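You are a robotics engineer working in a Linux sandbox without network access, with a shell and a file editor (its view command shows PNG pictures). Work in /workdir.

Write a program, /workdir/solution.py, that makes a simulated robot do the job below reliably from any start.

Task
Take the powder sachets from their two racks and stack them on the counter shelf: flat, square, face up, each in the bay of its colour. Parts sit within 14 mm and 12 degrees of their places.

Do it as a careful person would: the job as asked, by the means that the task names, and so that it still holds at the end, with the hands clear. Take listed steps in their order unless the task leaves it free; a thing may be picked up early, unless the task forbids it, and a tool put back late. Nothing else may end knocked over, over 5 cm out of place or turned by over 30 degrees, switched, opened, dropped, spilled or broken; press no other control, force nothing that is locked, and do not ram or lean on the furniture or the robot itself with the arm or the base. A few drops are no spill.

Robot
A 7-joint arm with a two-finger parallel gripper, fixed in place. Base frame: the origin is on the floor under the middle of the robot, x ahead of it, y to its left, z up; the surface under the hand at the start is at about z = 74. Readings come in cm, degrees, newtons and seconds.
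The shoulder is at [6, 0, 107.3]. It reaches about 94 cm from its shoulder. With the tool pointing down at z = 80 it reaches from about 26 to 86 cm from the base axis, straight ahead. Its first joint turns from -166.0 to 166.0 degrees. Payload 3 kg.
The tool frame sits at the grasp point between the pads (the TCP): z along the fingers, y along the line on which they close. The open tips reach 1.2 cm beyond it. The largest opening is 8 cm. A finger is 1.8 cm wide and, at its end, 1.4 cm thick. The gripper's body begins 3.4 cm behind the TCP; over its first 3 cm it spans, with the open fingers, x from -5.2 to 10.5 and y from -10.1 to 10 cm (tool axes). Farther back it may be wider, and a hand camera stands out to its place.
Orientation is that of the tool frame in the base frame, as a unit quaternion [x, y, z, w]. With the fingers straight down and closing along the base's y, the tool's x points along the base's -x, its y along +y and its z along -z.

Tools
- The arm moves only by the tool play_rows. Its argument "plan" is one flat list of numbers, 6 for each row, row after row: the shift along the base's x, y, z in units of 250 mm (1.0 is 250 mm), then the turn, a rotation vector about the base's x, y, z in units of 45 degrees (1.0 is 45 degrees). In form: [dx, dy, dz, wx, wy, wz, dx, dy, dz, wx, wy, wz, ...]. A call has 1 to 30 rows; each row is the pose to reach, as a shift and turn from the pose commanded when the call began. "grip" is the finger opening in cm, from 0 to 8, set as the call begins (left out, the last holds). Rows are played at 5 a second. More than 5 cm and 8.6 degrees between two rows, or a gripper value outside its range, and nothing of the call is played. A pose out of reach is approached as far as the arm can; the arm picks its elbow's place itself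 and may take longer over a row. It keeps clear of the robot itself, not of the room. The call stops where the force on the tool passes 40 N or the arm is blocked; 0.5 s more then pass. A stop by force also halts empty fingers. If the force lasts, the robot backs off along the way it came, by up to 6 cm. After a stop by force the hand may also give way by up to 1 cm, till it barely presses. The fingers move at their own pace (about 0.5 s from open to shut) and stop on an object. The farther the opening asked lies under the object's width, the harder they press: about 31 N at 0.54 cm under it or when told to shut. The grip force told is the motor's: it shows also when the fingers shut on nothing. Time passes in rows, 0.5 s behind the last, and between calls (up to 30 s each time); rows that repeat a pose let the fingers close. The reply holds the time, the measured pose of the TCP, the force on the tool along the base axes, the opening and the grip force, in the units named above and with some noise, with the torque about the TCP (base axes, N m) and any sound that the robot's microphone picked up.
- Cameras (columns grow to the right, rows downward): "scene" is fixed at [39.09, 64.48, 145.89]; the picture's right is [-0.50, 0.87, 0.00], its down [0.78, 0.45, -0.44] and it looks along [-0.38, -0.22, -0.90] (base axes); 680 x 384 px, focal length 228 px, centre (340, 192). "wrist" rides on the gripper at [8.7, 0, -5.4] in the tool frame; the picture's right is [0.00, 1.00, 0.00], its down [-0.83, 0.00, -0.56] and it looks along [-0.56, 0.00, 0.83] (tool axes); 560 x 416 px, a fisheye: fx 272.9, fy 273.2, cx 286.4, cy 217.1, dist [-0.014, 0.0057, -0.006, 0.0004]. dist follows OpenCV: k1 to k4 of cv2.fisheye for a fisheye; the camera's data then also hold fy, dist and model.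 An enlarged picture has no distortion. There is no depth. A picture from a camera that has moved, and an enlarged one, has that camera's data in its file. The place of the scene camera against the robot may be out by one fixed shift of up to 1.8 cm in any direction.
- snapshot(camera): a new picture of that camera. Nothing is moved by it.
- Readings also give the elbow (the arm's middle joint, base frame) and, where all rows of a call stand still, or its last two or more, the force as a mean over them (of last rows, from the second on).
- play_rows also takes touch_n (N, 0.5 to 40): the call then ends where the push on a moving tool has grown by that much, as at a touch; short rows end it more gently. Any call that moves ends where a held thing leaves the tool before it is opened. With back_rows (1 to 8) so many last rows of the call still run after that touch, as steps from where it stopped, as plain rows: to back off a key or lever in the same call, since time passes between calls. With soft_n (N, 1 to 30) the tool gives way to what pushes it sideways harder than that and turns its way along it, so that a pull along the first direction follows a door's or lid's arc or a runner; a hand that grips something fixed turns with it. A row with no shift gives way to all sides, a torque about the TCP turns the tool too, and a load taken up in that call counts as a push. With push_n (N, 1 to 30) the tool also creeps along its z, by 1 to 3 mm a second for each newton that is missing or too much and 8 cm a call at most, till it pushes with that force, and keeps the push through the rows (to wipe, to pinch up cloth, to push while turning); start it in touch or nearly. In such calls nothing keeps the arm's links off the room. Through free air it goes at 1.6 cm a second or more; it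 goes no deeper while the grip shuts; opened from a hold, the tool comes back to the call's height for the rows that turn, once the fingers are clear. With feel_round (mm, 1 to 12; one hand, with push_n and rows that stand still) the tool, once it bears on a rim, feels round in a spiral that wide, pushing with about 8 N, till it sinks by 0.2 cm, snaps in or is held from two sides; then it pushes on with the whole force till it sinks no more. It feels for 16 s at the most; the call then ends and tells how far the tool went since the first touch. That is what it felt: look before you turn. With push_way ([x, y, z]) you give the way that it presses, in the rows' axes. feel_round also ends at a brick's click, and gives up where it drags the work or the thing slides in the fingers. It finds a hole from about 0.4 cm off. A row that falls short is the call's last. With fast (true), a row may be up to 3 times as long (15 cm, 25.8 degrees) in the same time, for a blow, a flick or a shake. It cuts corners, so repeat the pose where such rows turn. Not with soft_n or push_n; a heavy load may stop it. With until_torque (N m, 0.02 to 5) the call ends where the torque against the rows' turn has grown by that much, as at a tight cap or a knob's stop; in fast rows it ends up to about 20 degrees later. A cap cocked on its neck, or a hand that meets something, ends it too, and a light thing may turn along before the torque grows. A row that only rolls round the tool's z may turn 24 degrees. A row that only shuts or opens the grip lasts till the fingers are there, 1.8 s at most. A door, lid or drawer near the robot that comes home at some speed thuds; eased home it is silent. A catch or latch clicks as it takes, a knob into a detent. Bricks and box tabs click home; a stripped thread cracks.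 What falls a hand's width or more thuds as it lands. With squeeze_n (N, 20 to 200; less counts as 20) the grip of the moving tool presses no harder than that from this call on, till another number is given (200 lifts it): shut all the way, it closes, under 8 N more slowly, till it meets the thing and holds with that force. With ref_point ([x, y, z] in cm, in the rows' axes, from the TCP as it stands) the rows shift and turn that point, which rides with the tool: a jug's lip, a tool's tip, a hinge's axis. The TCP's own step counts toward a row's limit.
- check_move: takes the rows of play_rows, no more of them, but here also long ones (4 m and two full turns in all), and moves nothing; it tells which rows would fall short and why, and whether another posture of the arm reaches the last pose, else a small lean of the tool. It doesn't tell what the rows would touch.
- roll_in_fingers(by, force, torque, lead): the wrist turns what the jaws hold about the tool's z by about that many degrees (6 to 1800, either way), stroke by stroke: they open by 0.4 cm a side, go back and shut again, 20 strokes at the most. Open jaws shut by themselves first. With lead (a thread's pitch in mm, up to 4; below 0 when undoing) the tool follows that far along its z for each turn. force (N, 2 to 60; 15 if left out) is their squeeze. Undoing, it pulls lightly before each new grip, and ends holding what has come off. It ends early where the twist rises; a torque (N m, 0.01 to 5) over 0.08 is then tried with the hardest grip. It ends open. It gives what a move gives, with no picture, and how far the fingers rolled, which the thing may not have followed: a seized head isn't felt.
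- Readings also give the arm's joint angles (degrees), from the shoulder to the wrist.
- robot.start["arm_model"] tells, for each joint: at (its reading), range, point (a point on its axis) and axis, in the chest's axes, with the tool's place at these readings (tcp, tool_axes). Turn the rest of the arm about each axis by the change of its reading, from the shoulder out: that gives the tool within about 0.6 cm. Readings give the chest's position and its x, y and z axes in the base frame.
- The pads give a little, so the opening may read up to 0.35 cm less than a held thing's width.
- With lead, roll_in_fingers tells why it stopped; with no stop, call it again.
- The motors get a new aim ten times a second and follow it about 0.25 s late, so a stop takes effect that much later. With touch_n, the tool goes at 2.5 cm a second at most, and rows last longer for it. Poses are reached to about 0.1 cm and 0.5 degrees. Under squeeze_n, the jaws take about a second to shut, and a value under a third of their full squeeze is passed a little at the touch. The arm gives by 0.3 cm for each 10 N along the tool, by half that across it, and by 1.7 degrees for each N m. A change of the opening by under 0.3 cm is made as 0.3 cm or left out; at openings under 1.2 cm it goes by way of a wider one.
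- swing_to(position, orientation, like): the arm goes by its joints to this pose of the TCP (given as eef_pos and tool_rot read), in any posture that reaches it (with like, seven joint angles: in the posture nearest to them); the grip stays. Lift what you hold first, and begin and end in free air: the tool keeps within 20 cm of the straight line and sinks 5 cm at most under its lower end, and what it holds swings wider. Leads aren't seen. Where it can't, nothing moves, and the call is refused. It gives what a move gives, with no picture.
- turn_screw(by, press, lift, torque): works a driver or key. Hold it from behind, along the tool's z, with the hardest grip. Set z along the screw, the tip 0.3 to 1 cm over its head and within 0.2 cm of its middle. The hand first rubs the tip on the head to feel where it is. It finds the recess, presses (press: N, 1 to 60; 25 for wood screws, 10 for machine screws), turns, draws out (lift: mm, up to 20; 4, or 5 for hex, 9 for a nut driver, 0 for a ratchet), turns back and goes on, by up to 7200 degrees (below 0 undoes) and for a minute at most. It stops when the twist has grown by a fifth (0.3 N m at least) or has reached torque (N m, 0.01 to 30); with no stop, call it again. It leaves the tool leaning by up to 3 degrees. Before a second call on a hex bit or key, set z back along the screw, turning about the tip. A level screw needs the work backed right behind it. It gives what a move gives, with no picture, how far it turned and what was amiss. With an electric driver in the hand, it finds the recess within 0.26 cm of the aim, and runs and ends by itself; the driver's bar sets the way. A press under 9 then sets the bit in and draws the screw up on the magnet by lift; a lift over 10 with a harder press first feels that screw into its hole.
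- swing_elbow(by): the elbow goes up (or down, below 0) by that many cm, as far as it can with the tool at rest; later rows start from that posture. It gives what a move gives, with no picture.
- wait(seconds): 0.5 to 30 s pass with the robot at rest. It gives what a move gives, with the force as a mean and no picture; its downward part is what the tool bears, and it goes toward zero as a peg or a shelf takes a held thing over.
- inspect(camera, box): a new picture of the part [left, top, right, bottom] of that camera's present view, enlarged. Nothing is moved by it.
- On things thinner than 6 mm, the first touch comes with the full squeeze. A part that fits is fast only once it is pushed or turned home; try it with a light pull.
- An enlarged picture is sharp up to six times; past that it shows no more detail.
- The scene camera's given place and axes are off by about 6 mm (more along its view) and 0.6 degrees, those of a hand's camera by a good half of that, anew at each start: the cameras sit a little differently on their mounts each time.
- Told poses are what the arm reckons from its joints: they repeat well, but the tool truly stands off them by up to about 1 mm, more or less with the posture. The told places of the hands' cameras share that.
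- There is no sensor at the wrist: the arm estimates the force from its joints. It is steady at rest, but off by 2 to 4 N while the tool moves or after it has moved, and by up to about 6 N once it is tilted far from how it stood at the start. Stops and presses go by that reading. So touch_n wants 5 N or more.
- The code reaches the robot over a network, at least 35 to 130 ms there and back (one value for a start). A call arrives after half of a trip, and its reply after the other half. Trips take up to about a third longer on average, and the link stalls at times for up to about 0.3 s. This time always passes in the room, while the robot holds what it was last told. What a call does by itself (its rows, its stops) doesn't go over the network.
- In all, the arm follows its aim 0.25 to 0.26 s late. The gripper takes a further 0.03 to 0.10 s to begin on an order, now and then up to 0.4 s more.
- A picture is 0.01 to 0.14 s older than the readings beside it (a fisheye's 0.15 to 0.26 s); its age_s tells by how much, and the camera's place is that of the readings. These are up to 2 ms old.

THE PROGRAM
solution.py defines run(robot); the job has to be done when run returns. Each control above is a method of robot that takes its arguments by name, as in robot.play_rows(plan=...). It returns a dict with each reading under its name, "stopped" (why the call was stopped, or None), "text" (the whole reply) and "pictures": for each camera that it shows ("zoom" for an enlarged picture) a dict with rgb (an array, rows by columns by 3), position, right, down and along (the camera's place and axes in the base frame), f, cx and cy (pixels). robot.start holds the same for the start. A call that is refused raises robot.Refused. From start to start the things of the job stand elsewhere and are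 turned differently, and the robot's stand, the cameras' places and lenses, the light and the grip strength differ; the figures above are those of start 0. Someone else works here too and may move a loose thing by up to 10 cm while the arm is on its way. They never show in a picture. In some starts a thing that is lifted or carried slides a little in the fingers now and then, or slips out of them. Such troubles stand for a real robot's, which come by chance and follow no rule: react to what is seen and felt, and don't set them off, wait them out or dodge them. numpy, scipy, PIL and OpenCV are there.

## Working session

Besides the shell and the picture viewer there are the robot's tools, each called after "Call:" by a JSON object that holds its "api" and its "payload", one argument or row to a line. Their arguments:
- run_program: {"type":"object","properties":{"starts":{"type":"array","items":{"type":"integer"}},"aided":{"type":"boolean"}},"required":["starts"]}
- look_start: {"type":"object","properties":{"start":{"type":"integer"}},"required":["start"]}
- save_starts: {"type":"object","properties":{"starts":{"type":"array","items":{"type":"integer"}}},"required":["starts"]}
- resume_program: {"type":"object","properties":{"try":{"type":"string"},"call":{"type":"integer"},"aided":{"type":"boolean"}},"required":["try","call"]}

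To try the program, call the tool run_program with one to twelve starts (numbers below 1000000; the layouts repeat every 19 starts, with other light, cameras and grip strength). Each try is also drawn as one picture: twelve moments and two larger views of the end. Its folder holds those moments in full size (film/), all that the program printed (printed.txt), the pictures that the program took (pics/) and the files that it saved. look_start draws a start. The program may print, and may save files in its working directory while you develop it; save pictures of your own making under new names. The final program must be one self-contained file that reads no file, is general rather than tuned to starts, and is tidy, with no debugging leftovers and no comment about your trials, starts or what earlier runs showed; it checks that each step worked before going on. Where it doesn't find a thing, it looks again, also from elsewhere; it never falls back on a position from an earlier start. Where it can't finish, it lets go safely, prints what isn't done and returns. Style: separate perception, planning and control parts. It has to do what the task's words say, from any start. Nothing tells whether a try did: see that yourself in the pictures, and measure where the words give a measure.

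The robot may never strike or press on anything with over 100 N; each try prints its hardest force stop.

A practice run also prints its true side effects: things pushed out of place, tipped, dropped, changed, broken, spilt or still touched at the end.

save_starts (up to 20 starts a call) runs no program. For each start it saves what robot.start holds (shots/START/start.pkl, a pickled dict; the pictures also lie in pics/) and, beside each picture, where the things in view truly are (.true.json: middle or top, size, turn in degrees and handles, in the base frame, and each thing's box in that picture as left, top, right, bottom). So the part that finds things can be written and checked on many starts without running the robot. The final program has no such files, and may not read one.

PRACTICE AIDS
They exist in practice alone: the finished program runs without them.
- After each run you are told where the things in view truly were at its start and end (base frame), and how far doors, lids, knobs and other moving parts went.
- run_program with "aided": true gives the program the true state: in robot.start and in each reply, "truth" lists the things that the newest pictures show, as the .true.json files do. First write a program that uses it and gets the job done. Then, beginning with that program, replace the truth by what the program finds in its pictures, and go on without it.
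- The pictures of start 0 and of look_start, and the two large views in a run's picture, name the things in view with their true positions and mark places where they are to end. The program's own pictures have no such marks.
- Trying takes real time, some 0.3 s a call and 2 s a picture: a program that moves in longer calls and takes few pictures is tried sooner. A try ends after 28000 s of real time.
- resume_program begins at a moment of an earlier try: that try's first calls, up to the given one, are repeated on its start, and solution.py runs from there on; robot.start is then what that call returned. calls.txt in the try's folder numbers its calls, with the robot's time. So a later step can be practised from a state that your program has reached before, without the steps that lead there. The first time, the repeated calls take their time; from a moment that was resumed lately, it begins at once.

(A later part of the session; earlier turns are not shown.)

View /workdir/runs/002_start4/pics/000_scene.png

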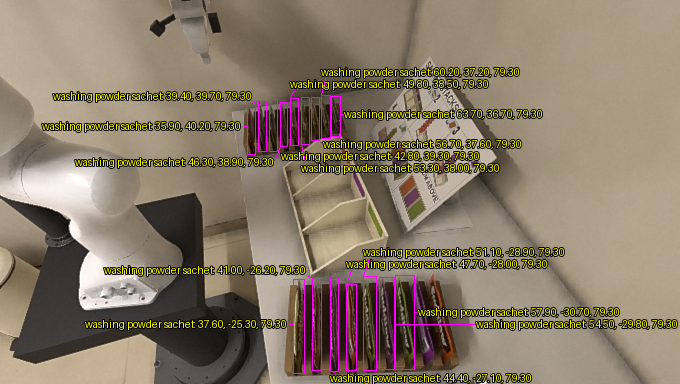

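```bash
cd /workdir; ls -R runs; cat shots/4/pics/000_wrist.true.json | head -c 1500; python3 - <<'E'
import json,numpy as np
for s in range(19):
    t=json.load(open(f'shots/{s}/pics/000_scene.true.json'))['things']
    c=np.array([x['centre'] for x in t])
    out=[]
    for g in (c[:9],c[9:]):
        d=g[-1]-g[0]; m=g.mean(0)
        out.append((m[:2].round(1),round(np.degrees(np.arctan2(d[1],d[0])),1),round(np.linalg.norm(d)/(len(g)-1),3), round(np.hypot(*(g[0,:2]-[6,0]))),round(np.hypot(*(g[-1,:2]-[6,0])))))
    d=out[0][0]-out[1][0]
    print(s,out,np.linalg.norm(d).round(1),np.degrees(np.arctan2(d[1],d[0])).round(1)-90, set(x['name'] for x in t))
E
```

```text
runs:
002_start4

runs/002_start4:
pics

runs/002_start4/pics:
000_scene.json
000_scene.png
000_wrist.json
000_wrist.png
{"time_s": 0.0, "things": [{"name": "washing powder sachet", "centre": [35.9, 40.2, 79.3], "size": [9.6, 15.5, 1.4], "yaw": -90.0, "tilt": 90, "foot_top_z": [74.5, 84.1], "box": [205, 164, 340, 202]}, {"name": "washing powder sachet", "centre": [39.4, 39.7, 79.3], "size": [9.6, 15.5, 1.4], "yaw": -90.0, "tilt": 90, "foot_top_z": [74.5, 84.1], "box": [206, 190, 332, 226]}, {"name": "washing powder sachet", "centre": [42.8, 39.3, 79.3], "size": [9.6, 15.5, 1.4], "yaw": -90.0, "tilt": 90, "foot_top_z": [74.5, 84.1], "box": [207, 216, 327, 248]}, {"name": "washing powder sachet", "centre": [46.3, 38.9, 79.3], "size": [9.6, 15.5, 1.4], "yaw": -90.0, "tilt": 90, "foot_top_z": [74.5, 84.1], "box": [208, 238, 322, 266]}, {"name": "washing powder sachet", "centre": [49.8, 38.5, 79.3], "size": [9.6, 15.5, 1.4], "yaw": -90.0, "tilt": 90, "foot_top_z": [74.5, 84.1], "box": [210, 258, 316, 284]}, {"name": "washing powder sachet", "centre": [53.3, 38.0, 79.3], "size": [9.6, 15.5, 1.4], "yaw": -90.0, "tilt":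 90, "foot_top_z": [74.5, 84.1], "box": [211, 275, 312, 299]}, {"name": "washing powder sachet", "centre": [56.7, 37.6, 79.3], "size": [9.6, 15.5, 1.4], "yaw": -90.0, "tilt": 90, "foot_top_z": [74.5, 84.1], "box": [213, 290, 308, 312]}, {"name": "washing powder sachet", "centre": [60.2, 37.2, 79.3], "size": [9.6, 15.5, 1.4], "yaw": -90.0, "tilt": 90, "foot_top_z": [74.5, 84.1], "box": [214, 303, 305, 323]}, {"name": "washing powder sachet", "centre": [63.7, 36.7, 79.3], "size": [9.6, 15.0 [(array([32.5, 61.1]), np.float64(44.1), np.float64(3.501), 54, 80), (array([70.6, 12.4]), np.float64(40.7), np.float64(3.498), 57, 75)] 61.8 38.0 {'washing powder sachet'}
1 [(array([10.1, 57.8]), np.float64(46.3), np.float64(3.492), 48, 69), (array([60.3, 20.6]), np.float64(48.1), np.float64(3.493), 49, 68)] 62.5 53.5 {'washing powder sachet'}
2 [(array([25.7, 57.4]), np.float64(34.8), np.float64(3.502), 50, 72), (array([71.2,  8.6]), np.float64(49.6), np.float64(3.5), 58, 74)] 66.7 43.0 {'washing powder sachet'}
3 [(array([11.7, 62.8]), np.float64(60.2), np.float64(3.499), 51, 76), (array([55.7, 11. ]), np.float64(48.3), np.float64(3.482), 43, 60)] 68.0 40.30000000000001 {'washing powder sachet'}
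4 [(array([49.8, 38.5]), np.float64(-7.2), np.float64(3.502), 50, 68), (array([ 47.7, -28. ]), np.float64(-14.9), np.float64(3.501), 40, 60)] 66.5 -1.7999999999999972 {'washing powder sachet'}
5 [(array([29.7, 71.6]), np.float64(47.0), np.float64(3.502), 63, 88), (array([65.9, 20.9]), np.float64(48.1), np.float64(3.493), 54, 73)] 62.3 35.5 {'washing powder sachet'}
6 [(array([23.8, 52.8]), np.float64(46.3), np.float64(3.492), 43, 69), (array([65.2,  0.6]), np.float64(40.2), np.float64(3.489), 52, 68)] 66.6 38.400000000000006 {'washing powder sachet'}
7 [(array([27.3, 63.8]), np.float64(34.7), np.float64(3.495), 57, 79), (array([75.9, 21.2]), np.float64(42.1), np.float64(3.505), 64, 83)] 64.6 48.80000000000001 {'washing powder sachet'}
8 [(array([15.3, 62.7]), np.float64(40.5), np.float64(3.502), 54, 75), (array([60.8, 10.6]), np.float64(50.6), np.float64(3.517), 48, 64)] 69.2 41.099999999999994 {'washing powder sachet'}
9 [(array([19.7, 74.1]), np.float64(49.2), np.float64(3.501), 64, 88), (array([67.2, 25.8]), np.float64(34.0), np.float64(3.518), 56, 77)] 67.7 44.5 {'washing powder sachet'}
10 [(array([22.1, 72.1]), np.float64(53.6), np.float64(3.495), 61, 87), (array([63.4, 22.7]), np.float64(55.5), np.float64(3.5), 53, 71)] 64.4 39.900000000000006 {'washing powder sachet'}
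11 [(array([36.7, 55.5]), np.float64(36.1), np.float64(3.498), 51, 76), (array([76.8,  1.5]), np.float64(56.8), np.float64(3.504), 65, 77)] 67.3 36.599999999999994 {'washing powder sachet'}
12 [(array([47.3, 42.3]), np.float64(-13.0), np.float64(3.502), 53, 67), (array([ 44.3, -23.7]), np.float64(-1.9), np.float64(3.502), 36, 54)] 66.1 -2.5999999999999943 {'washing powder sachet'}
13 [(array([17.1, 71.8]), np.float64(33.1), np.float64(3.505), 64, 83), (array([65.7, 26.4]), np.float64(42.7), np.float64(3.515), 55, 75)] 66.5 46.900000000000006 {'washing powder sachet'}
14 [(array([22.2, 62.7]), np.float64(38.3), np.float64(3.506), 54, 76), (array([66.1, 11. ]), np.float64(32.3), np.float64(3.491), 51, 71)] 67.8 40.30000000000001 {'washing powder sachet'}
15 [(array([21.5, 62.3]), np.float64(47.3), np.float64(3.503), 52, 77), (array([69.9, 22.3]), np.float64(46.2), np.float64(3.489), 59, 77)] 62.8 50.400000000000006 {'washing powder sachet'}
16 [(array([23.9, 59.8]), np.float64(51.4), np.float64(3.504), 50, 76), (array([63.7, 12.4]), np.float64(45.8), np.float64(3.512), 51, 68)] 61.9 40.0 {'washing powder sachet'}
17 [(array([17.5, 57.7]), np.float64(31.0), np.float64(3.499), 51, 69), (array([61.3, 10.2]), np.float64(37.3), np.float64(3.497), 47, 66)] 64.6 42.69999999999999 {'washing powder sachet'}
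18 [(array([28.7, 64.2]), np.float64(45.4), np.float64(3.509), 56, 81), (array([68.8, 12.7]), np.float64(45.2), np.float64(3.5), 56, 73)] 65.3 37.900000000000006 {'washing powder sachet'}
```

```bash
mkdir -p /workdir/dev; cd /workdir; cat > dev/base.py <<'E'
import numpy as np, cv2, pickle, time
from scipy.spatial.transform import Rotation as Rot
DOWN=Rot.from_quat([0,1,0,0])
def Rz(d): return Rot.from_euler('z',d,degrees=True)
def Ry(d): return Rot.from_euler('y',d,degrees=True)
def Rx(d): return Rot.from_euler('x',d,degrees=True)
class A:
    def __init__(s,robot):
        s.r=robot; s.last=robot.start
        s.p=np.array(robot.start['eef_pos'],float); s.R=Rot.from_quat(robot.start['tool_rot'])
        s.log=[]
    def rep(s,o,tag=''):
        s.last=o
        print(tag,'t',o['time'],'p',o['eef_pos'],'F',o['force'],'T',o['torque'],'gap',o['finger_gap'],o['grip_force'],'q',o['joint angles'],'stop',o['stopped'],list(o.get('pictures',{}).keys()))
        return o
    def go(s,p=None,R=None,step=4.5,ang=8,tag='',hold=0,**kw):
        p=s.p if p is None else np.array(p,float); R=s.R if R is None else R
        while True:
            dp=p-s.p; w=(R*s.R.inv()).as_rotvec()
            n=max(1,int(np.ceil(max(np.linalg.norm(dp)/step,np.degrees(np.linalg.norm(w))/ang))))
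            m=min(n,30-hold)
            rows=[np.r_[dp*i/n/25,np.degrees(w)*i/n/45] for i in range(1,m+1)]
            rows+= [rows[-1]]*hold
            o=s.r.play_rows(plan=[float(x) for x in np.concatenate(rows)],**kw)
            s.rep(o,tag)
            if o['stopped']:
                print(o['text'])
                s.p=np.array(o['eef_pos'],float); s.R=Rot.from_quat(o['tool_rot']); return o
            s.p=s.p+dp*m/n; s.R=Rot.from_rotvec(w*m/n)*s.R
            if m==n: return o
    def snap(s,name,cam='wrist'):
        o=s.r.snapshot(camera=cam)
        s.log.append((name,dict(o)))
        pickle.dump(s.log,open('log.pkl','wb'))
        return o
    def zoom(s,name,box,cam='wrist'):
        o=s.r.inspect(camera=cam,box=box)
        s.log.append((name,dict(o)))
        pickle.dump(s.log,open('log.pkl','wb'))
        return o
E
cat > dev/e1.py <<'E'
def run(robot):
    a=A(robot)
    t=time.time()
    o=a.go([45,5,112],DOWN); print(o['text'],time.time()-t, type(o), type(o['pictures']))
    a.snap('shelf_hi')
    a.go([45,5,108],Ry(-30)*DOWN)
    a.snap('sheet')
    a.zoom('sheetz',[150,100,420,330])
    a.go([42,5,100],Ry(34)*DOWN)
    a.snap('shelf_top')
    a.go([30,5,92],DOWN)
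    a.snap('shelf_front')
    a.go([30,5,102],DOWN)
    a.go([48,38,100],Ry(34)*DOWN)
    a.snap('rack_top')
    a.zoom('rack_z',[150,80,420,330])
    a.go([32,38,98],DOWN)
    a.snap('rack_front')
    a.go([48,38,102],DOWN)
    a.go([49,38,95],Rz(-90-7)*DOWN)
    a.snap('rack_side')
    a.snap('scene','scene')
    print(time.time()-t)
E
cat dev/base.py dev/e1.py > solution.py
```

```text
(no output)
```

Call:
{"api": "run_program", "payload": {
  "starts": [4],
  "aided": true
}}

```text
start 4: the program ran to its end; ended at 22 s after 19 calls; force stops 0; side effects: none; picture: runs/003_start4/film.png
truly, at the start (base frame, cm): washing powder sachet middle [35.9, 40.2, 79.3], turned -90.0 degrees; washing powder sachet middle [39.4, 39.7, 79.3], turned -90.0 degrees; washing powder sachet middle [42.8, 39.3, 79.3], turned -90.0 degrees; washing powder sachet middle [46.3, 38.9, 79.3], turned -90.0 degrees; washing powder sachet middle [49.8, 38.5, 79.3], turned -90.0 degrees; washing powder sachet middle [53.3, 38.0, 79.3], turned -90.0 degrees; washing powder sachet middle [56.7, 37.6, 79.3], turned -90.0 degrees; washing powder sachet middle [60.2, 37.2, 79.3], turned -90.0 degrees; washing powder sachet middle [63.7, 36.7, 79.3], turned -90.0 degrees; washing powder sachet middle [37.6, -25.3, 79.3], turned 0.0 degrees; washing powder sachet middle [41.0, -26.2, 79.3], turned 0.0 degrees; washing powder sachet middle [44.4, -27.1, 79.3], turned 0.0 degrees; washing powder sachet middle [47.7, -28.0, 79.3], turned 0.0 degrees; washing powder sachet middle [51.1, -28.9, 79.3], turned 0.0 degrees; washing powder sachet middle [54.5, -29.8, 79.3], turned 0.0 degrees; washing powder sachet middle [57.9, -30.7, 79.3], turned 0.0 degrees
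truly, at the end (base frame, cm): washing powder sachet middle [35.9, 40.2, 79.3], turned -90.0 degrees; washing powder sachet middle [39.4, 39.7, 79.3], turned -90.0 degrees; washing powder sachet middle [42.8, 39.3, 79.3], turned -90.0 degrees; washing powder sachet middle [46.3, 38.9, 79.3], turned -90.0 degrees; washing powder sachet middle [49.8, 38.5, 79.3], turned -90.0 degrees; washing powder sachet middle [53.3, 38.0, 79.3], turned -90.0 degrees; washing powder sachet middle [56.7, 37.6, 79.3], turned -90.0 degrees; washing powder sachet middle [60.2, 37.2, 79.3], turned -90.0 degrees; washing powder sachet middle [63.7, 36.7, 79.3], turned -90.0 degrees; washing powder sachet middle [37.6, -25.3, 79.3], turned 0.0 degrees; washing powder sachet middle [41.0, -26.2, 79.3], turned 0.0 degrees; washing powder sachet middle [44.4, -27.1, 79.3], turned 0.0 degrees; washing powder sachet middle [47.7, -28.0, 79.3], turned 0.0 degrees; washing powder sachet middle [51.1, -28.9, 79.3], turned 0.0 degrees; washing powder sachet middle [54.5, -29.8, 79.3], turned 0.0 degrees; washing powder sachet middle [57.9, -30.7, 79.3], turned 0.0 degrees
 t 3.3 p [45.05, 5.09, 111.99] F [0.6, -0.7, 1.6] T [0.06, -0.01, -0.11] gap 8.0 0.1 q [39.0, -33.2, -27.1, 140.0, -15.3, 70.8, 21.0] stop None []
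time: 3.3
eef_pos: [45.05, 5.09, 111.99]
tool_rot: [0.0, 1.0, 0.0, 0.001]
force: [0.6, -0.7, 1.6]
torque: [0.06, -0.01, -0.11]
finger_gap: 8.0
grip_force: 0.1
joint angles: [39.0, -33.2, -27.1, 140.0, -15.3, 70.8, 21.0]
elbow: [-0.3, -10.02, 137.8]
joints allow a turn about the tool's z of: [110.0, -270.0]
chest position: [-0.0, -0.0, 107.29]
chest axes: [[1.0, 0.0, 0.0], [0.0, 1.0, -0.0001], [0.0, 0.0001, 1.0]] 1.8650755882263184 <class 'dict'> <class 'dict'>
 t 5.4 p [44.95, 5.0, 107.93] F [-1.1, -1.3, 0.4] T [0.11, 0.1, 0.06] gap 8.0 0.1 q [27.2, -44.1, -22.3, 164.2, -37.0, 32.0, 34.3] stop None []
 t 7.9 p [42.03, 5.02, 100.01] F [2.3, -2.8, 4.5] T [0.23, -0.21, -0.27] gap 8.0 0.0 q [45.7, -6.7, -39.0, 133.7, 0.3, 85.2, 8.0] stop None []
 t 9.8 p [31.02, 5.04, 92.71] F [-0.8, -0.3, 2.8] T [0.0, -0.16, -0.11] gap 8.0 0.1 q [55.5, -59.9, -58.8, 173.8, -53.3, 65.4, 48.7] stop None []
 t 11.0 p [31.06, 5.0, 102.74] F [0.1, -1.3, 0.8] T [0.15, -0.06, -0.19] gap 8.0 0.1 q [57.1, -69.7, -43.1, 165.5, -38.4, 82.8, 47.0] stop None []
 t 14.2 p [49.05, 37.89, 100.8] F [1.6, -0.9, 4.0] T [0.05, -0.27, -0.21] gap 8.0 0.1 q [163.5, -51.2, -109.6, 89.8, -17.6, 94.5, 57.7] stop None []
 t 16.6 p [33.19, 37.96, 98.78] F [-1.0, -1.4, 2.6] T [-0.01, -0.18, -0.1] gap 8.0 0.1 q [132.1, -27.4, -76.4, 137.4, -29.6, 55.4, 76.3] stop None []
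 t 18.7 p [49.06, 38.03, 102.72] F [0.1, -0.8, 2.4] T [0.0, -0.05, 0.04] gap 8.0 0.0 q [151.0, -30.4, -101.4, 112.7, -30.4, 66.5, 62.3] stop None []
 t 22.0 p [49.69, 37.86, 98.06] F [0.0, -0.8, 2.4] T [0.02, -0.14, -0.08] gap 8.0 0.1 q [163.6, -20.0, -120.6, 118.7, -18.0, 51.2, 119.1] stop None []
20.496376276016235
```

```bash
cd /workdir; ls -R runs/003_start4; cat runs/003_start4/calls.txt | cut -c1-200
```

```text
runs/003_start4:
calls.txt
film
film.png
log.pkl
pics
printed.txt
solution.py

runs/003_start4/film:
00_0s.png
01_5s.png
02_5s.png
03_11s.png
04_11s.png
05_17s.png
06_17s.png
07_22s.png
08_22s.png
09_22s.png
10_22s.png
11_22s.png

runs/003_start4/pics:
000_scene.json
000_scene.png
000_wrist.json
000_wrist.png
002_wrist.json
002_wrist.png
005_wrist.json
005_wrist.png
006_zoom.json
006_zoom.png
008_wrist.json
008_wrist.png
010_wrist.json
010_wrist.png
014_wrist.json
014_wrist.png
015_zoom.json
015_zoom.png
018_wrist.json
018_wrist.png
022_wrist.json
022_wrist.png
023_scene.json
023_scene.png
1 3.3 s play_rows
2 3.3 s snapshot
3 5.4 s play_rows
4 5.5 s snapshot
5 5.5 s inspect
6 7.9 s play_rows
7 8.0 s snapshot
8 9.8 s play_rows
9 9.8 s snapshot
10 11.0 s play_rows
11 14.2 s play_rows
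12 14.2 s snapshot
13 14.3 s inspect
14 16.6 s play_rows
15 16.6 s snapshot
16 18.7 s play_rows
17 22.0 s play_rows
18 22.1 s snapshot
19 22.1 s snapshot
```

View /workdir/runs/003_start4/film.png

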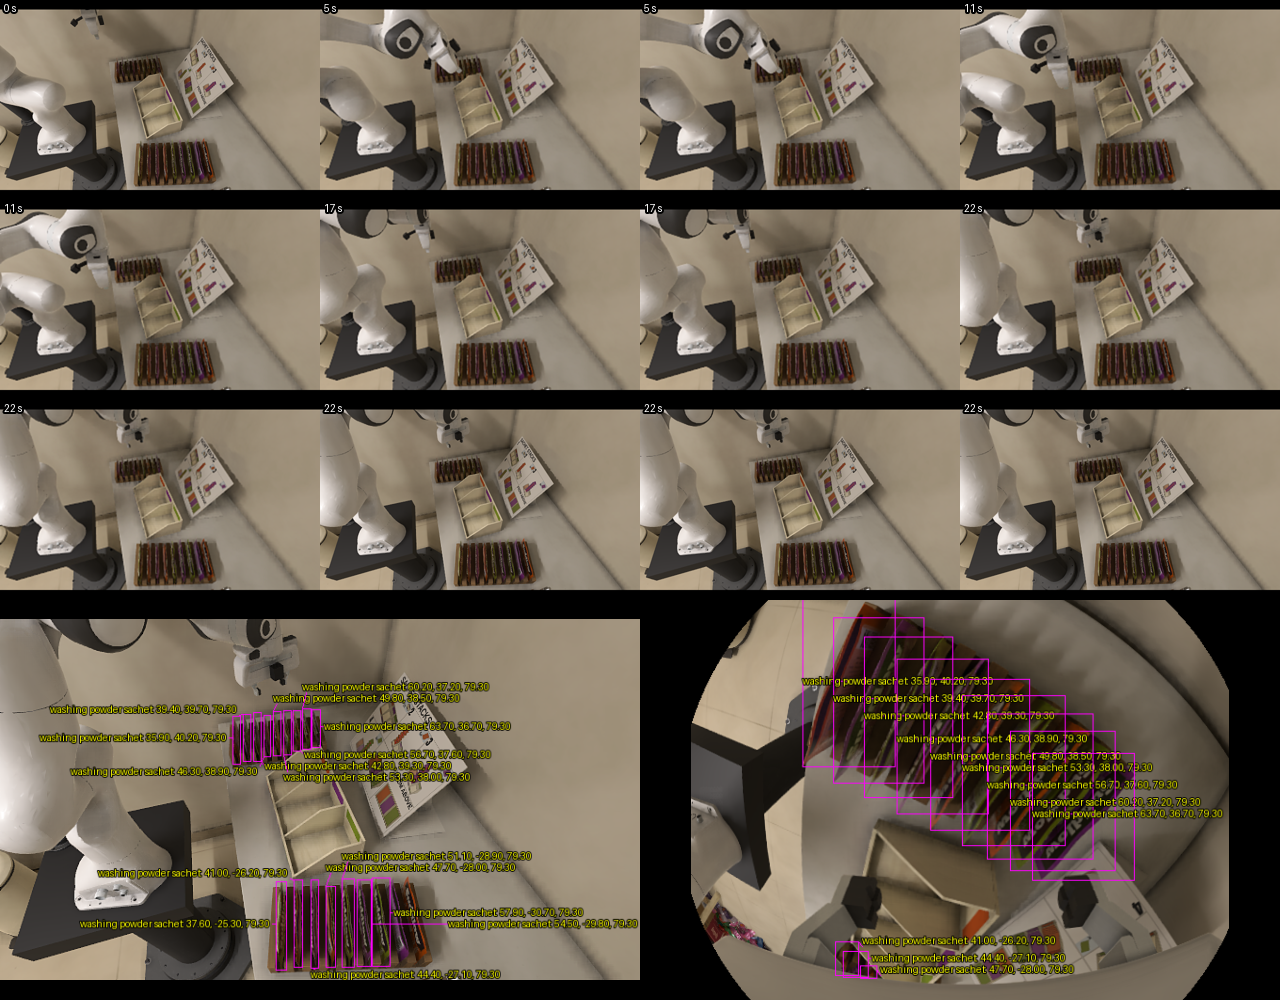

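```bash
cd /workdir; cat > dev/mont.py <<'E'
import sys,cv2,numpy as np
out=sys.argv[1]; cols=int(sys.argv[2]); sc=float(sys.argv[3]); fs=sys.argv[4:]
ims=[]
for f in fs:
    im=cv2.imread(f); im=cv2.resize(im,None,fx=sc,fy=sc,interpolation=cv2.INTER_CUBIC if sc>1 else cv2.INTER_AREA)
    cv2.putText(im,f.split('/')[-1],(4,14),0,0.5,(0,255,255),1); ims.append(im)
h=max(i.shape[0] for i in ims); w=max(i.shape[1] for i in ims)
rows=(len(ims)+cols-1)//cols
M=np.zeros((rows*h,cols*w,3),np.uint8)
for k,i in enumerate(ims): M[k//cols*h:k//cols*h+i.shape[0],k%cols*w:k%cols*w+i.shape[1]]=i
cv2.imwrite(out,M)
E
P=runs/003_start4/pics; python3 dev/mont.py /tmp/a.png 3 1 $P/002_wrist.png $P/005_wrist.png $P/008_wrist.png $P/010_wrist.png $P/014_wrist.png $P/018_wrist.png; cat $P/006_zoom.json; python3 -c "
import cv2;print(cv2.imread('$P/006_zoom.png').shape)"
```

```text
{"position": [34.92, 5.1, 108.28], "right": [0.0054, 1.0, 0.0027], "down": [0.4363, -0.0047, 0.8997], "along": [0.8997, -0.0036, -0.4364], "f": 479.3, "cx": 283.4, "cy": 284.8, "age_s": 0.206}(560, 560, 3)
```

View /tmp/a.png

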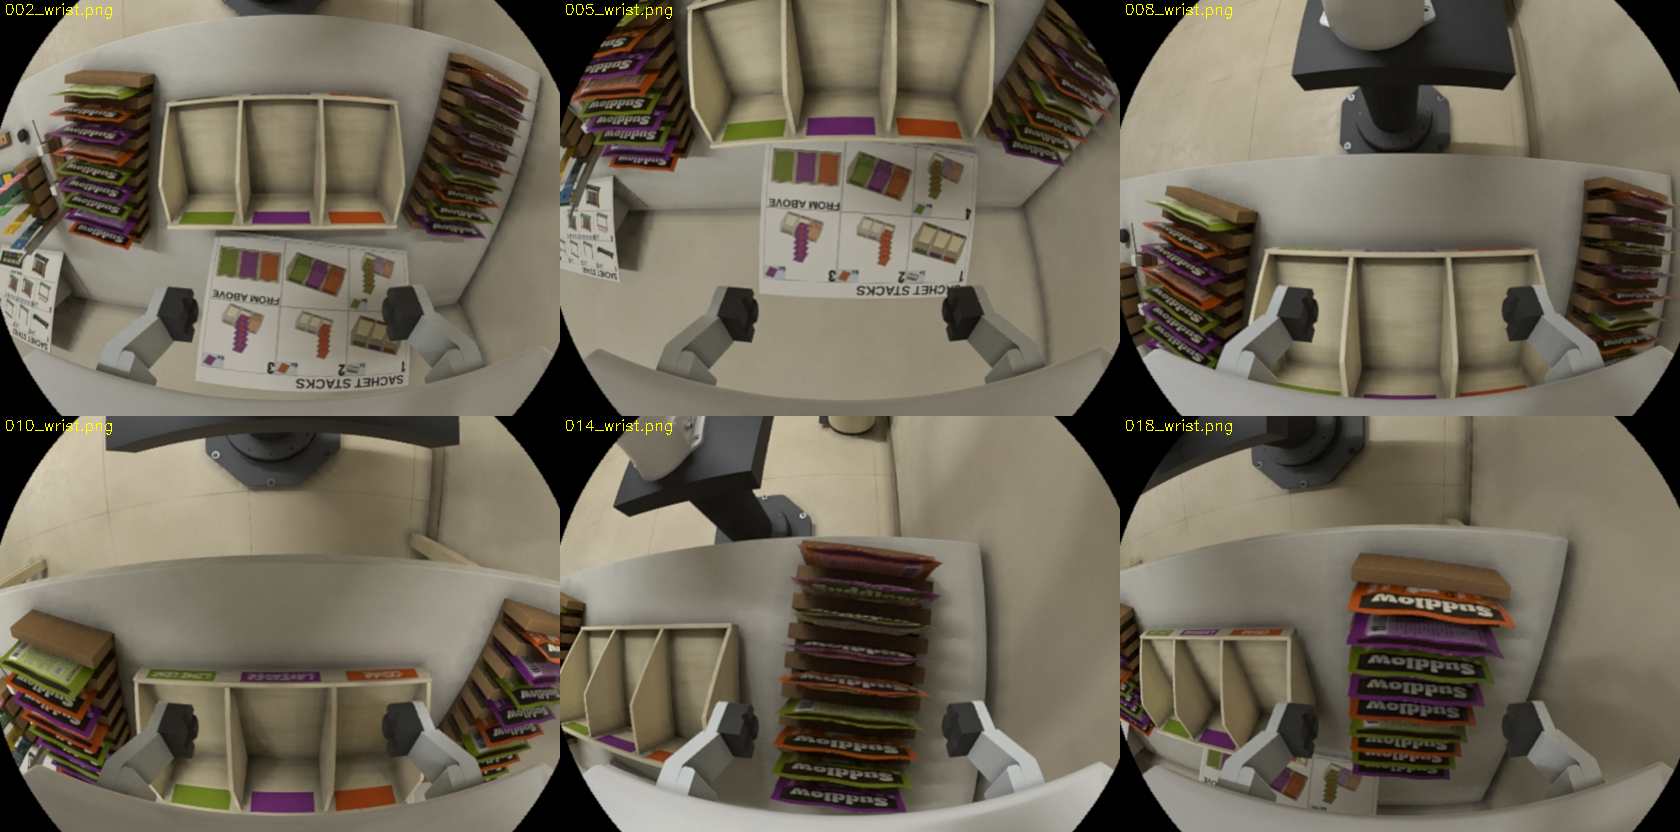

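View /workdir/runs/003_start4/pics/006_zoom.png

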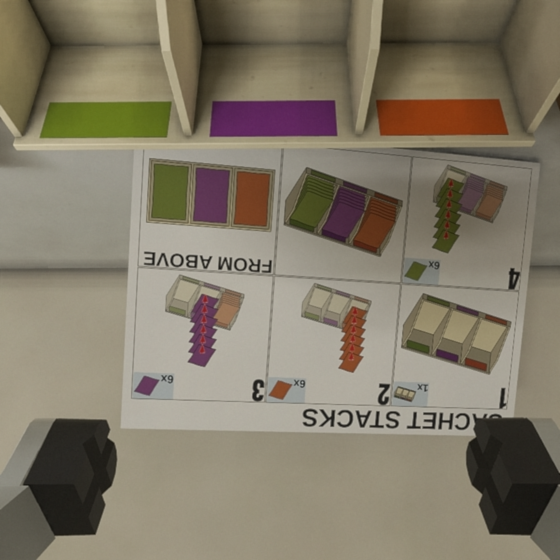

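View /workdir/runs/003_start4/pics/015_zoom.png

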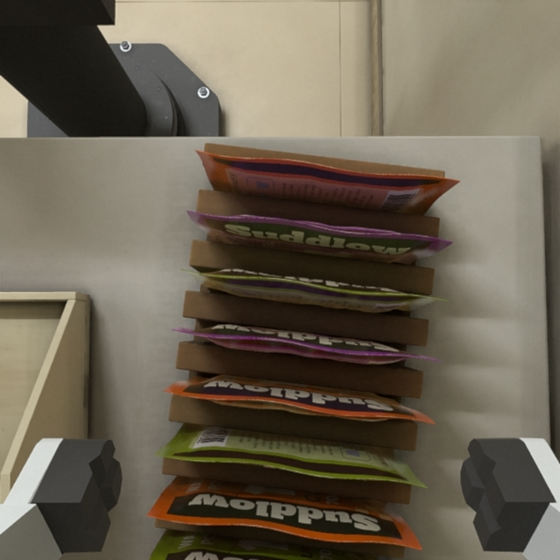

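```bash
cd /workdir; cat > dev/cam.py <<'E'
import numpy as np, cv2, json, pickle
class Cam:
    def __init__(s,p):
        s.rgb=p.get('rgb'); s.o=np.array(p['position'],float)
        s.M=np.array([p['right'],p['down'],p['along']],float)
        s.f=p['f']; s.fy=p.get('fy',p['f']); s.cx=p['cx']; s.cy=p['cy']
        s.k=np.array(p['dist']) if p.get('model')=='fisheye' else None
    def proj(s,P):
        c=(np.asarray(P,float)-s.o)@s.M.T
        x,y,z=c[...,0],c[...,1],c[...,2]
        if s.k is None: return np.stack([s.f*x/z+s.cx,s.fy*y/z+s.cy],-1)
        r=np.hypot(x,y)+1e-9; t=np.arctan2(r,z); t2=t*t
        td=t*(1+t2*(s.k[0]+t2*(s.k[1]+t2*(s.k[2]+t2*s.k[3]))))
        return np.stack([s.f*td*x/r+s.cx,s.fy*td*y/r+s.cy],-1)
    def ray(s,uv):
        uv=np.asarray(uv,float); x=(uv[...,0]-s.cx)/s.f; y=(uv[...,1]-s.cy)/s.fy
        if s.k is None: d=np.stack([x,y,np.ones_like(x)],-1)
        else:
            td=np.hypot(x,y)+1e-9; t=td.copy()
            for _ in range(8):
                t2=t*t; t=td/(1+t2*(s.k[0]+t2*(s.k[1]+t2*(s.k[2]+t2*s.k[3]))))
            d=np.stack([np.sin(t)*x/td,np.sin(t)*y/td,np.cos(t)],-1)
        d=d@s.M
        return d/np.linalg.norm(d,axis=-1,keepdims=True)
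    def onz(s,uv,z):
        d=s.ray(uv); return s.o+d*((z-s.o[2])/d[...,2])[...,None]
def load(path):
    p=json.load(open(path.replace('.png','.json'))); p['rgb']=cv2.imread(path)[:,:,::-1].copy(); return Cam(p)
def tri(obs):
    A=np.zeros((3,3));b=np.zeros(3)
    for c,uv in obs:
        d=c.ray(uv); P=np.eye(3)-np.outer(d,d); A+=P; b+=P@c.o
    X=np.linalg.solve(A,b)
    return X,[np.round(c.proj(X)-uv,1) for c,uv in obs]
def crop(path,box,sc,out,grid=20):
    im=cv2.imread(path); l,t,r,b=box
    c=cv2.resize(im[t:b,l:r],None,fx=sc,fy=sc,interpolation=cv2.INTER_CUBIC)
    for x in range((l//grid+1)*grid,r,grid):
        X=int((x-l+.5)*sc); cv2.line(c,(X,0),(X,8),(0,255,255)); cv2.putText(c,str(x),(X-10,20),0,.35,(0,255,255))
    for y in range((t//grid+1)*grid,b,grid):
        Y=int((y-t+.5)*sc); cv2.line(c,(0,Y),(8,Y),(0,255,255)); cv2.putText(c,str(y),(10,Y+4),0,.35,(0,255,255))
    cv2.imwrite(out,c)
E
cat > dev/e2.py <<'E'
def run(robot):
    a=A(robot)
    like=[0,-10,0,130,0,60,0]
    def sw(p,R,like=like):
        o=robot.swing_to(position=list(map(float,p)),orientation=[float(x) for x in R.as_quat()],like=like)
        a.rep(o,'swing'); a.p=np.array(p,float); a.R=R
    sw([45,5,108],DOWN)
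    a.go(hold=2)
    a.zoom('z1',[130,60,440,260])
    sw([52,5,104],Ry(25)*DOWN); a.go(hold=2)
    a.zoom('z2',[100,60,470,330])
    sw([50,20,104],Rz(-40)*DOWN); a.go(hold=2)
    a.zoom('z3',[130,40,440,300])
    sw([50,-10,104],Rz(50)*DOWN); a.go(hold=2)
    a.zoom('z4',[130,40,440,300])
    sw([48,-18,98],Rz(-90)*DOWN); a.go(hold=2)
    a.snap('r')
    a.zoom('z5',[100,40,470,300])
    sw([48,-18,98],Rz(-90)*Ry(-20)*DOWN); a.go(hold=2)
    a.zoom('z6',[100,40,470,300])
    sw([38,-25,95],Rz(-15)*DOWN); a.go(hold=2)
    a.zoom('z7',[150,80,420,300])
    a.go(grip=1.5,hold=4)
    a.snap('g')
    a.zoom('z8',[180,240,400,416])
    a.snap('s','scene')
    a.zoom('z9',[200,150,500,384],'scene')
E
cat dev/base.py dev/e2.py > solution.py
```

```text
(no output)
```

Call:
{"api": "run_program", "payload": {
  "starts": [4]
}}

```text
start 4: the program ran to its end; ended at 30 s after 27 calls; force stops 0; side effects: none; picture: runs/004_start4/film.png
truly, at the start (base frame, cm): washing powder sachet middle [35.9, 40.2, 79.3], turned -90.0 degrees; washing powder sachet middle [39.4, 39.7, 79.3], turned -90.0 degrees; washing powder sachet middle [42.8, 39.3, 79.3], turned -90.0 degrees; washing powder sachet middle [46.3, 38.9, 79.3], turned -90.0 degrees; washing powder sachet middle [49.8, 38.5, 79.3], turned -90.0 degrees; washing powder sachet middle [53.3, 38.0, 79.3], turned -90.0 degrees; washing powder sachet middle [56.7, 37.6, 79.3], turned -90.0 degrees; washing powder sachet middle [60.2, 37.2, 79.3], turned -90.0 degrees; washing powder sachet middle [63.7, 36.7, 79.3], turned -90.0 degrees; washing powder sachet middle [37.6, -25.3, 79.3], turned 0.0 degrees; washing powder sachet middle [41.0, -26.2, 79.3], turned 0.0 degrees; washing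 powder sachet middle [44.4, -27.1, 79.3], turned 0.0 degrees; washing powder sachet middle [47.7, -28.0, 79.3], turned 0.0 degrees; washing powder sachet middle [51.1, -28.9, 79.3], turned 0.0 degrees; washing powder sachet middle [54.5, -29.8, 79.3], turned 0.0 degrees; washing powder sachet middle [57.9, -30.7, 79.3], turned 0.0 degrees
truly, at the end (base frame, cm): washing powder sachet middle [35.9, 40.2, 79.3], turned -90.0 degrees; washing powder sachet middle [39.4, 39.7, 79.3], turned -90.0 degrees; washing powder sachet middle [42.8, 39.3, 79.3], turned -90.0 degrees; washing powder sachet middle [46.3, 38.9, 79.3], turned -90.0 degrees; washing powder sachet middle [49.8, 38.5, 79.3], turned -90.0 degrees; washing powder sachet middle [53.3, 38.0, 79.3], turned -90.0 degrees; washing powder sachet middle [56.7, 37.6, 79.3], turned -90.0 degrees; washing powder sachet middle [60.2, 37.2, 79.3], turned -90.0 degrees; washing powder sachet middle [63.7, 36.7, 79.3], turned -90.0 degrees; washing powder sachet middle [37.6, -25.3, 79.3], turned 0.0 degrees; washing powder sachet middle [41.0, -26.2, 79.3], turned 0.0 degrees; washing powder sachet middle [44.4, -27.1, 79.3], turned 0.0 degrees; washing powder sachet middle [47.7, -28.0, 79.3], turned 0.0 degrees; washing powder sachet middle [51.1, -28.9, 79.3], turned 0.0 degrees; washing powder sachet middle [54.5, -29.8, 79.3], turned 0.0 degrees; washing powder sachet middle [57.9, -30.7, 79.3], turned 0.0 degrees
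swing t 2.3 p [44.99, 4.94, 107.99] F [0.6, -0.1, 1.0] T [-0.03, 0.09, -0.09] gap 8.0 0.1 q [3.4, -27.7, 3.5, 145.2, 2.1, 62.5, 5.3] stop None []
 t 3.5 p [45.0, 4.99, 107.98] F [0.7, -0.5, 1.0] T [0.0, 0.09, -0.09] gap 8.0 0.1 q [3.4, -27.7, 3.5, 145.1, 2.0, 62.5, 5.5] stop None []
swing t 5.1 p [52.07, 5.0, 103.94] F [0.6, -1.2, 3.1] T [0.13, -0.25, -0.2] gap 8.0 0.0 q [2.7, 2.5, 2.6, 117.5, 2.2, 84.8, 4.4] stop None []
 t 6.3 p [52.05, 5.01, 103.96] F [1.3, -2.5, 3.0] T [0.23, -0.08, -0.35] gap 8.0 0.0 q [2.7, 2.4, 2.6, 117.6, 2.2, 84.7, 4.4] stop None []
swing t 8.6 p [50.04, 19.98, 104.03] F [1.8, -1.2, 1.8] T [0.22, -0.01, 0.07] gap 8.0 0.0 q [-31.2, -15.0, 53.6, 133.1, 14.5, 56.9, 53.3] stop None []
 t 9.7 p [50.04, 19.98, 104.04] F [1.7, -1.4, 2.0] T [0.23, -0.02, 0.07] gap 8.0 0.0 q [-31.2, -14.9, 53.5, 133.1, 14.5, 57.0, 53.2] stop None []
swing t 13.3 p [50.01, -10.0, 103.99] F [1.6, -1.3, 2.3] T [0.06, 0.02, -0.04] gap 8.0 0.1 q [34.9, -20.6, -45.7, 138.8, -17.2, 57.2, -49.4] stop None []
 t 14.4 p [50.01, -10.03, 104.0] F [1.4, -0.2, 2.8] T [0.01, -0.01, -0.06] gap 8.0 0.0 q [34.8, -20.6, -45.7, 138.7, -17.2, 57.2, -49.4] stop None []
swing t 17.9 p [48.05, -18.01, 97.94] F [0.4, -1.0, 3.1] T [0.14, 0.02, 0.11] gap 8.0 0.0 q [-32.3, -8.1, 9.1, 142.6, 1.9, 45.4, 65.3] stop None []
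 t 19.1 p [48.05, -17.99, 97.96] F [0.1, -0.9, 3.2] T [0.12, 0.0, 0.11] gap 8.0 0.2 q [-32.3, -8.1, 9.1, 142.6, 1.9, 45.4, 65.2] stop None []
swing t 21.5 p [47.99, -17.97, 98.05] F [2.1, 0.7, 3.1] T [0.07, 0.23, 0.01] gap 8.0 0.1 q [-85.0, -25.9, 68.1, 147.9, 8.4, 36.0, 65.7] stop None []
 t 22.7 p [47.97, -17.98, 98.04] F [2.0, 0.8, 3.3] T [0.07, 0.21, 0.02] gap 8.0 0.1 q [-84.9, -25.8, 68.1, 147.9, 8.4, 36.0, 65.7] stop None []
swing t 26.0 p [37.98, -24.95, 94.97] F [0.4, -0.4, 2.0] T [-0.08, -0.03, -0.03] gap 8.0 0.1 q [-22.5, -13.6, -16.1, 153.3, -5.8, 39.9, -18.8] stop None []
 t 27.1 p [38.0, -25.0, 94.99] F [0.0, -1.7, 1.8] T [0.13, -0.04, 0.0] gap 8.0 0.1 q [-22.5, -13.5, -16.1, 153.2, -5.8, 40.0, -18.8] stop None []
 t 29.1 p [38.0, -25.0, 94.99] F [-0.1, -1.6, 1.9] T [0.12, -0.05, 0.0] gap 1.51 0.0 q [-22.5, -13.5, -16.1, 153.2, -5.8, 40.0, -18.8] stop None []
```

```bash
cd /workdir; P=runs/004_start4/pics; ls $P/*.png; python3 dev/mont.py /tmp/a.png 2 1.5 $(ls $P/*zoom.png | head -4);  python3 dev/mont.py /tmp/b.png 3 1 $(ls $P/*zoom.png | tail -5) $(ls $P/*wrist.png | tail -1)
```

```text
runs/004_start4/pics/000_scene.png
runs/004_start4/pics/000_wrist.png
runs/004_start4/pics/003_zoom.png
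runs/004_start4/pics/007_zoom.png
runs/004_start4/pics/010_zoom.png
runs/004_start4/pics/014_zoom.png
runs/004_start4/pics/018_wrist.png
runs/004_start4/pics/019_zoom.png
runs/004_start4/pics/022_zoom.png
runs/004_start4/pics/026_zoom.png
runs/004_start4/pics/028_wrist.png
runs/004_start4/pics/029_zoom.png
runs/004_start4/pics/030_scene.png
runs/004_start4/pics/031_zoom.png
```

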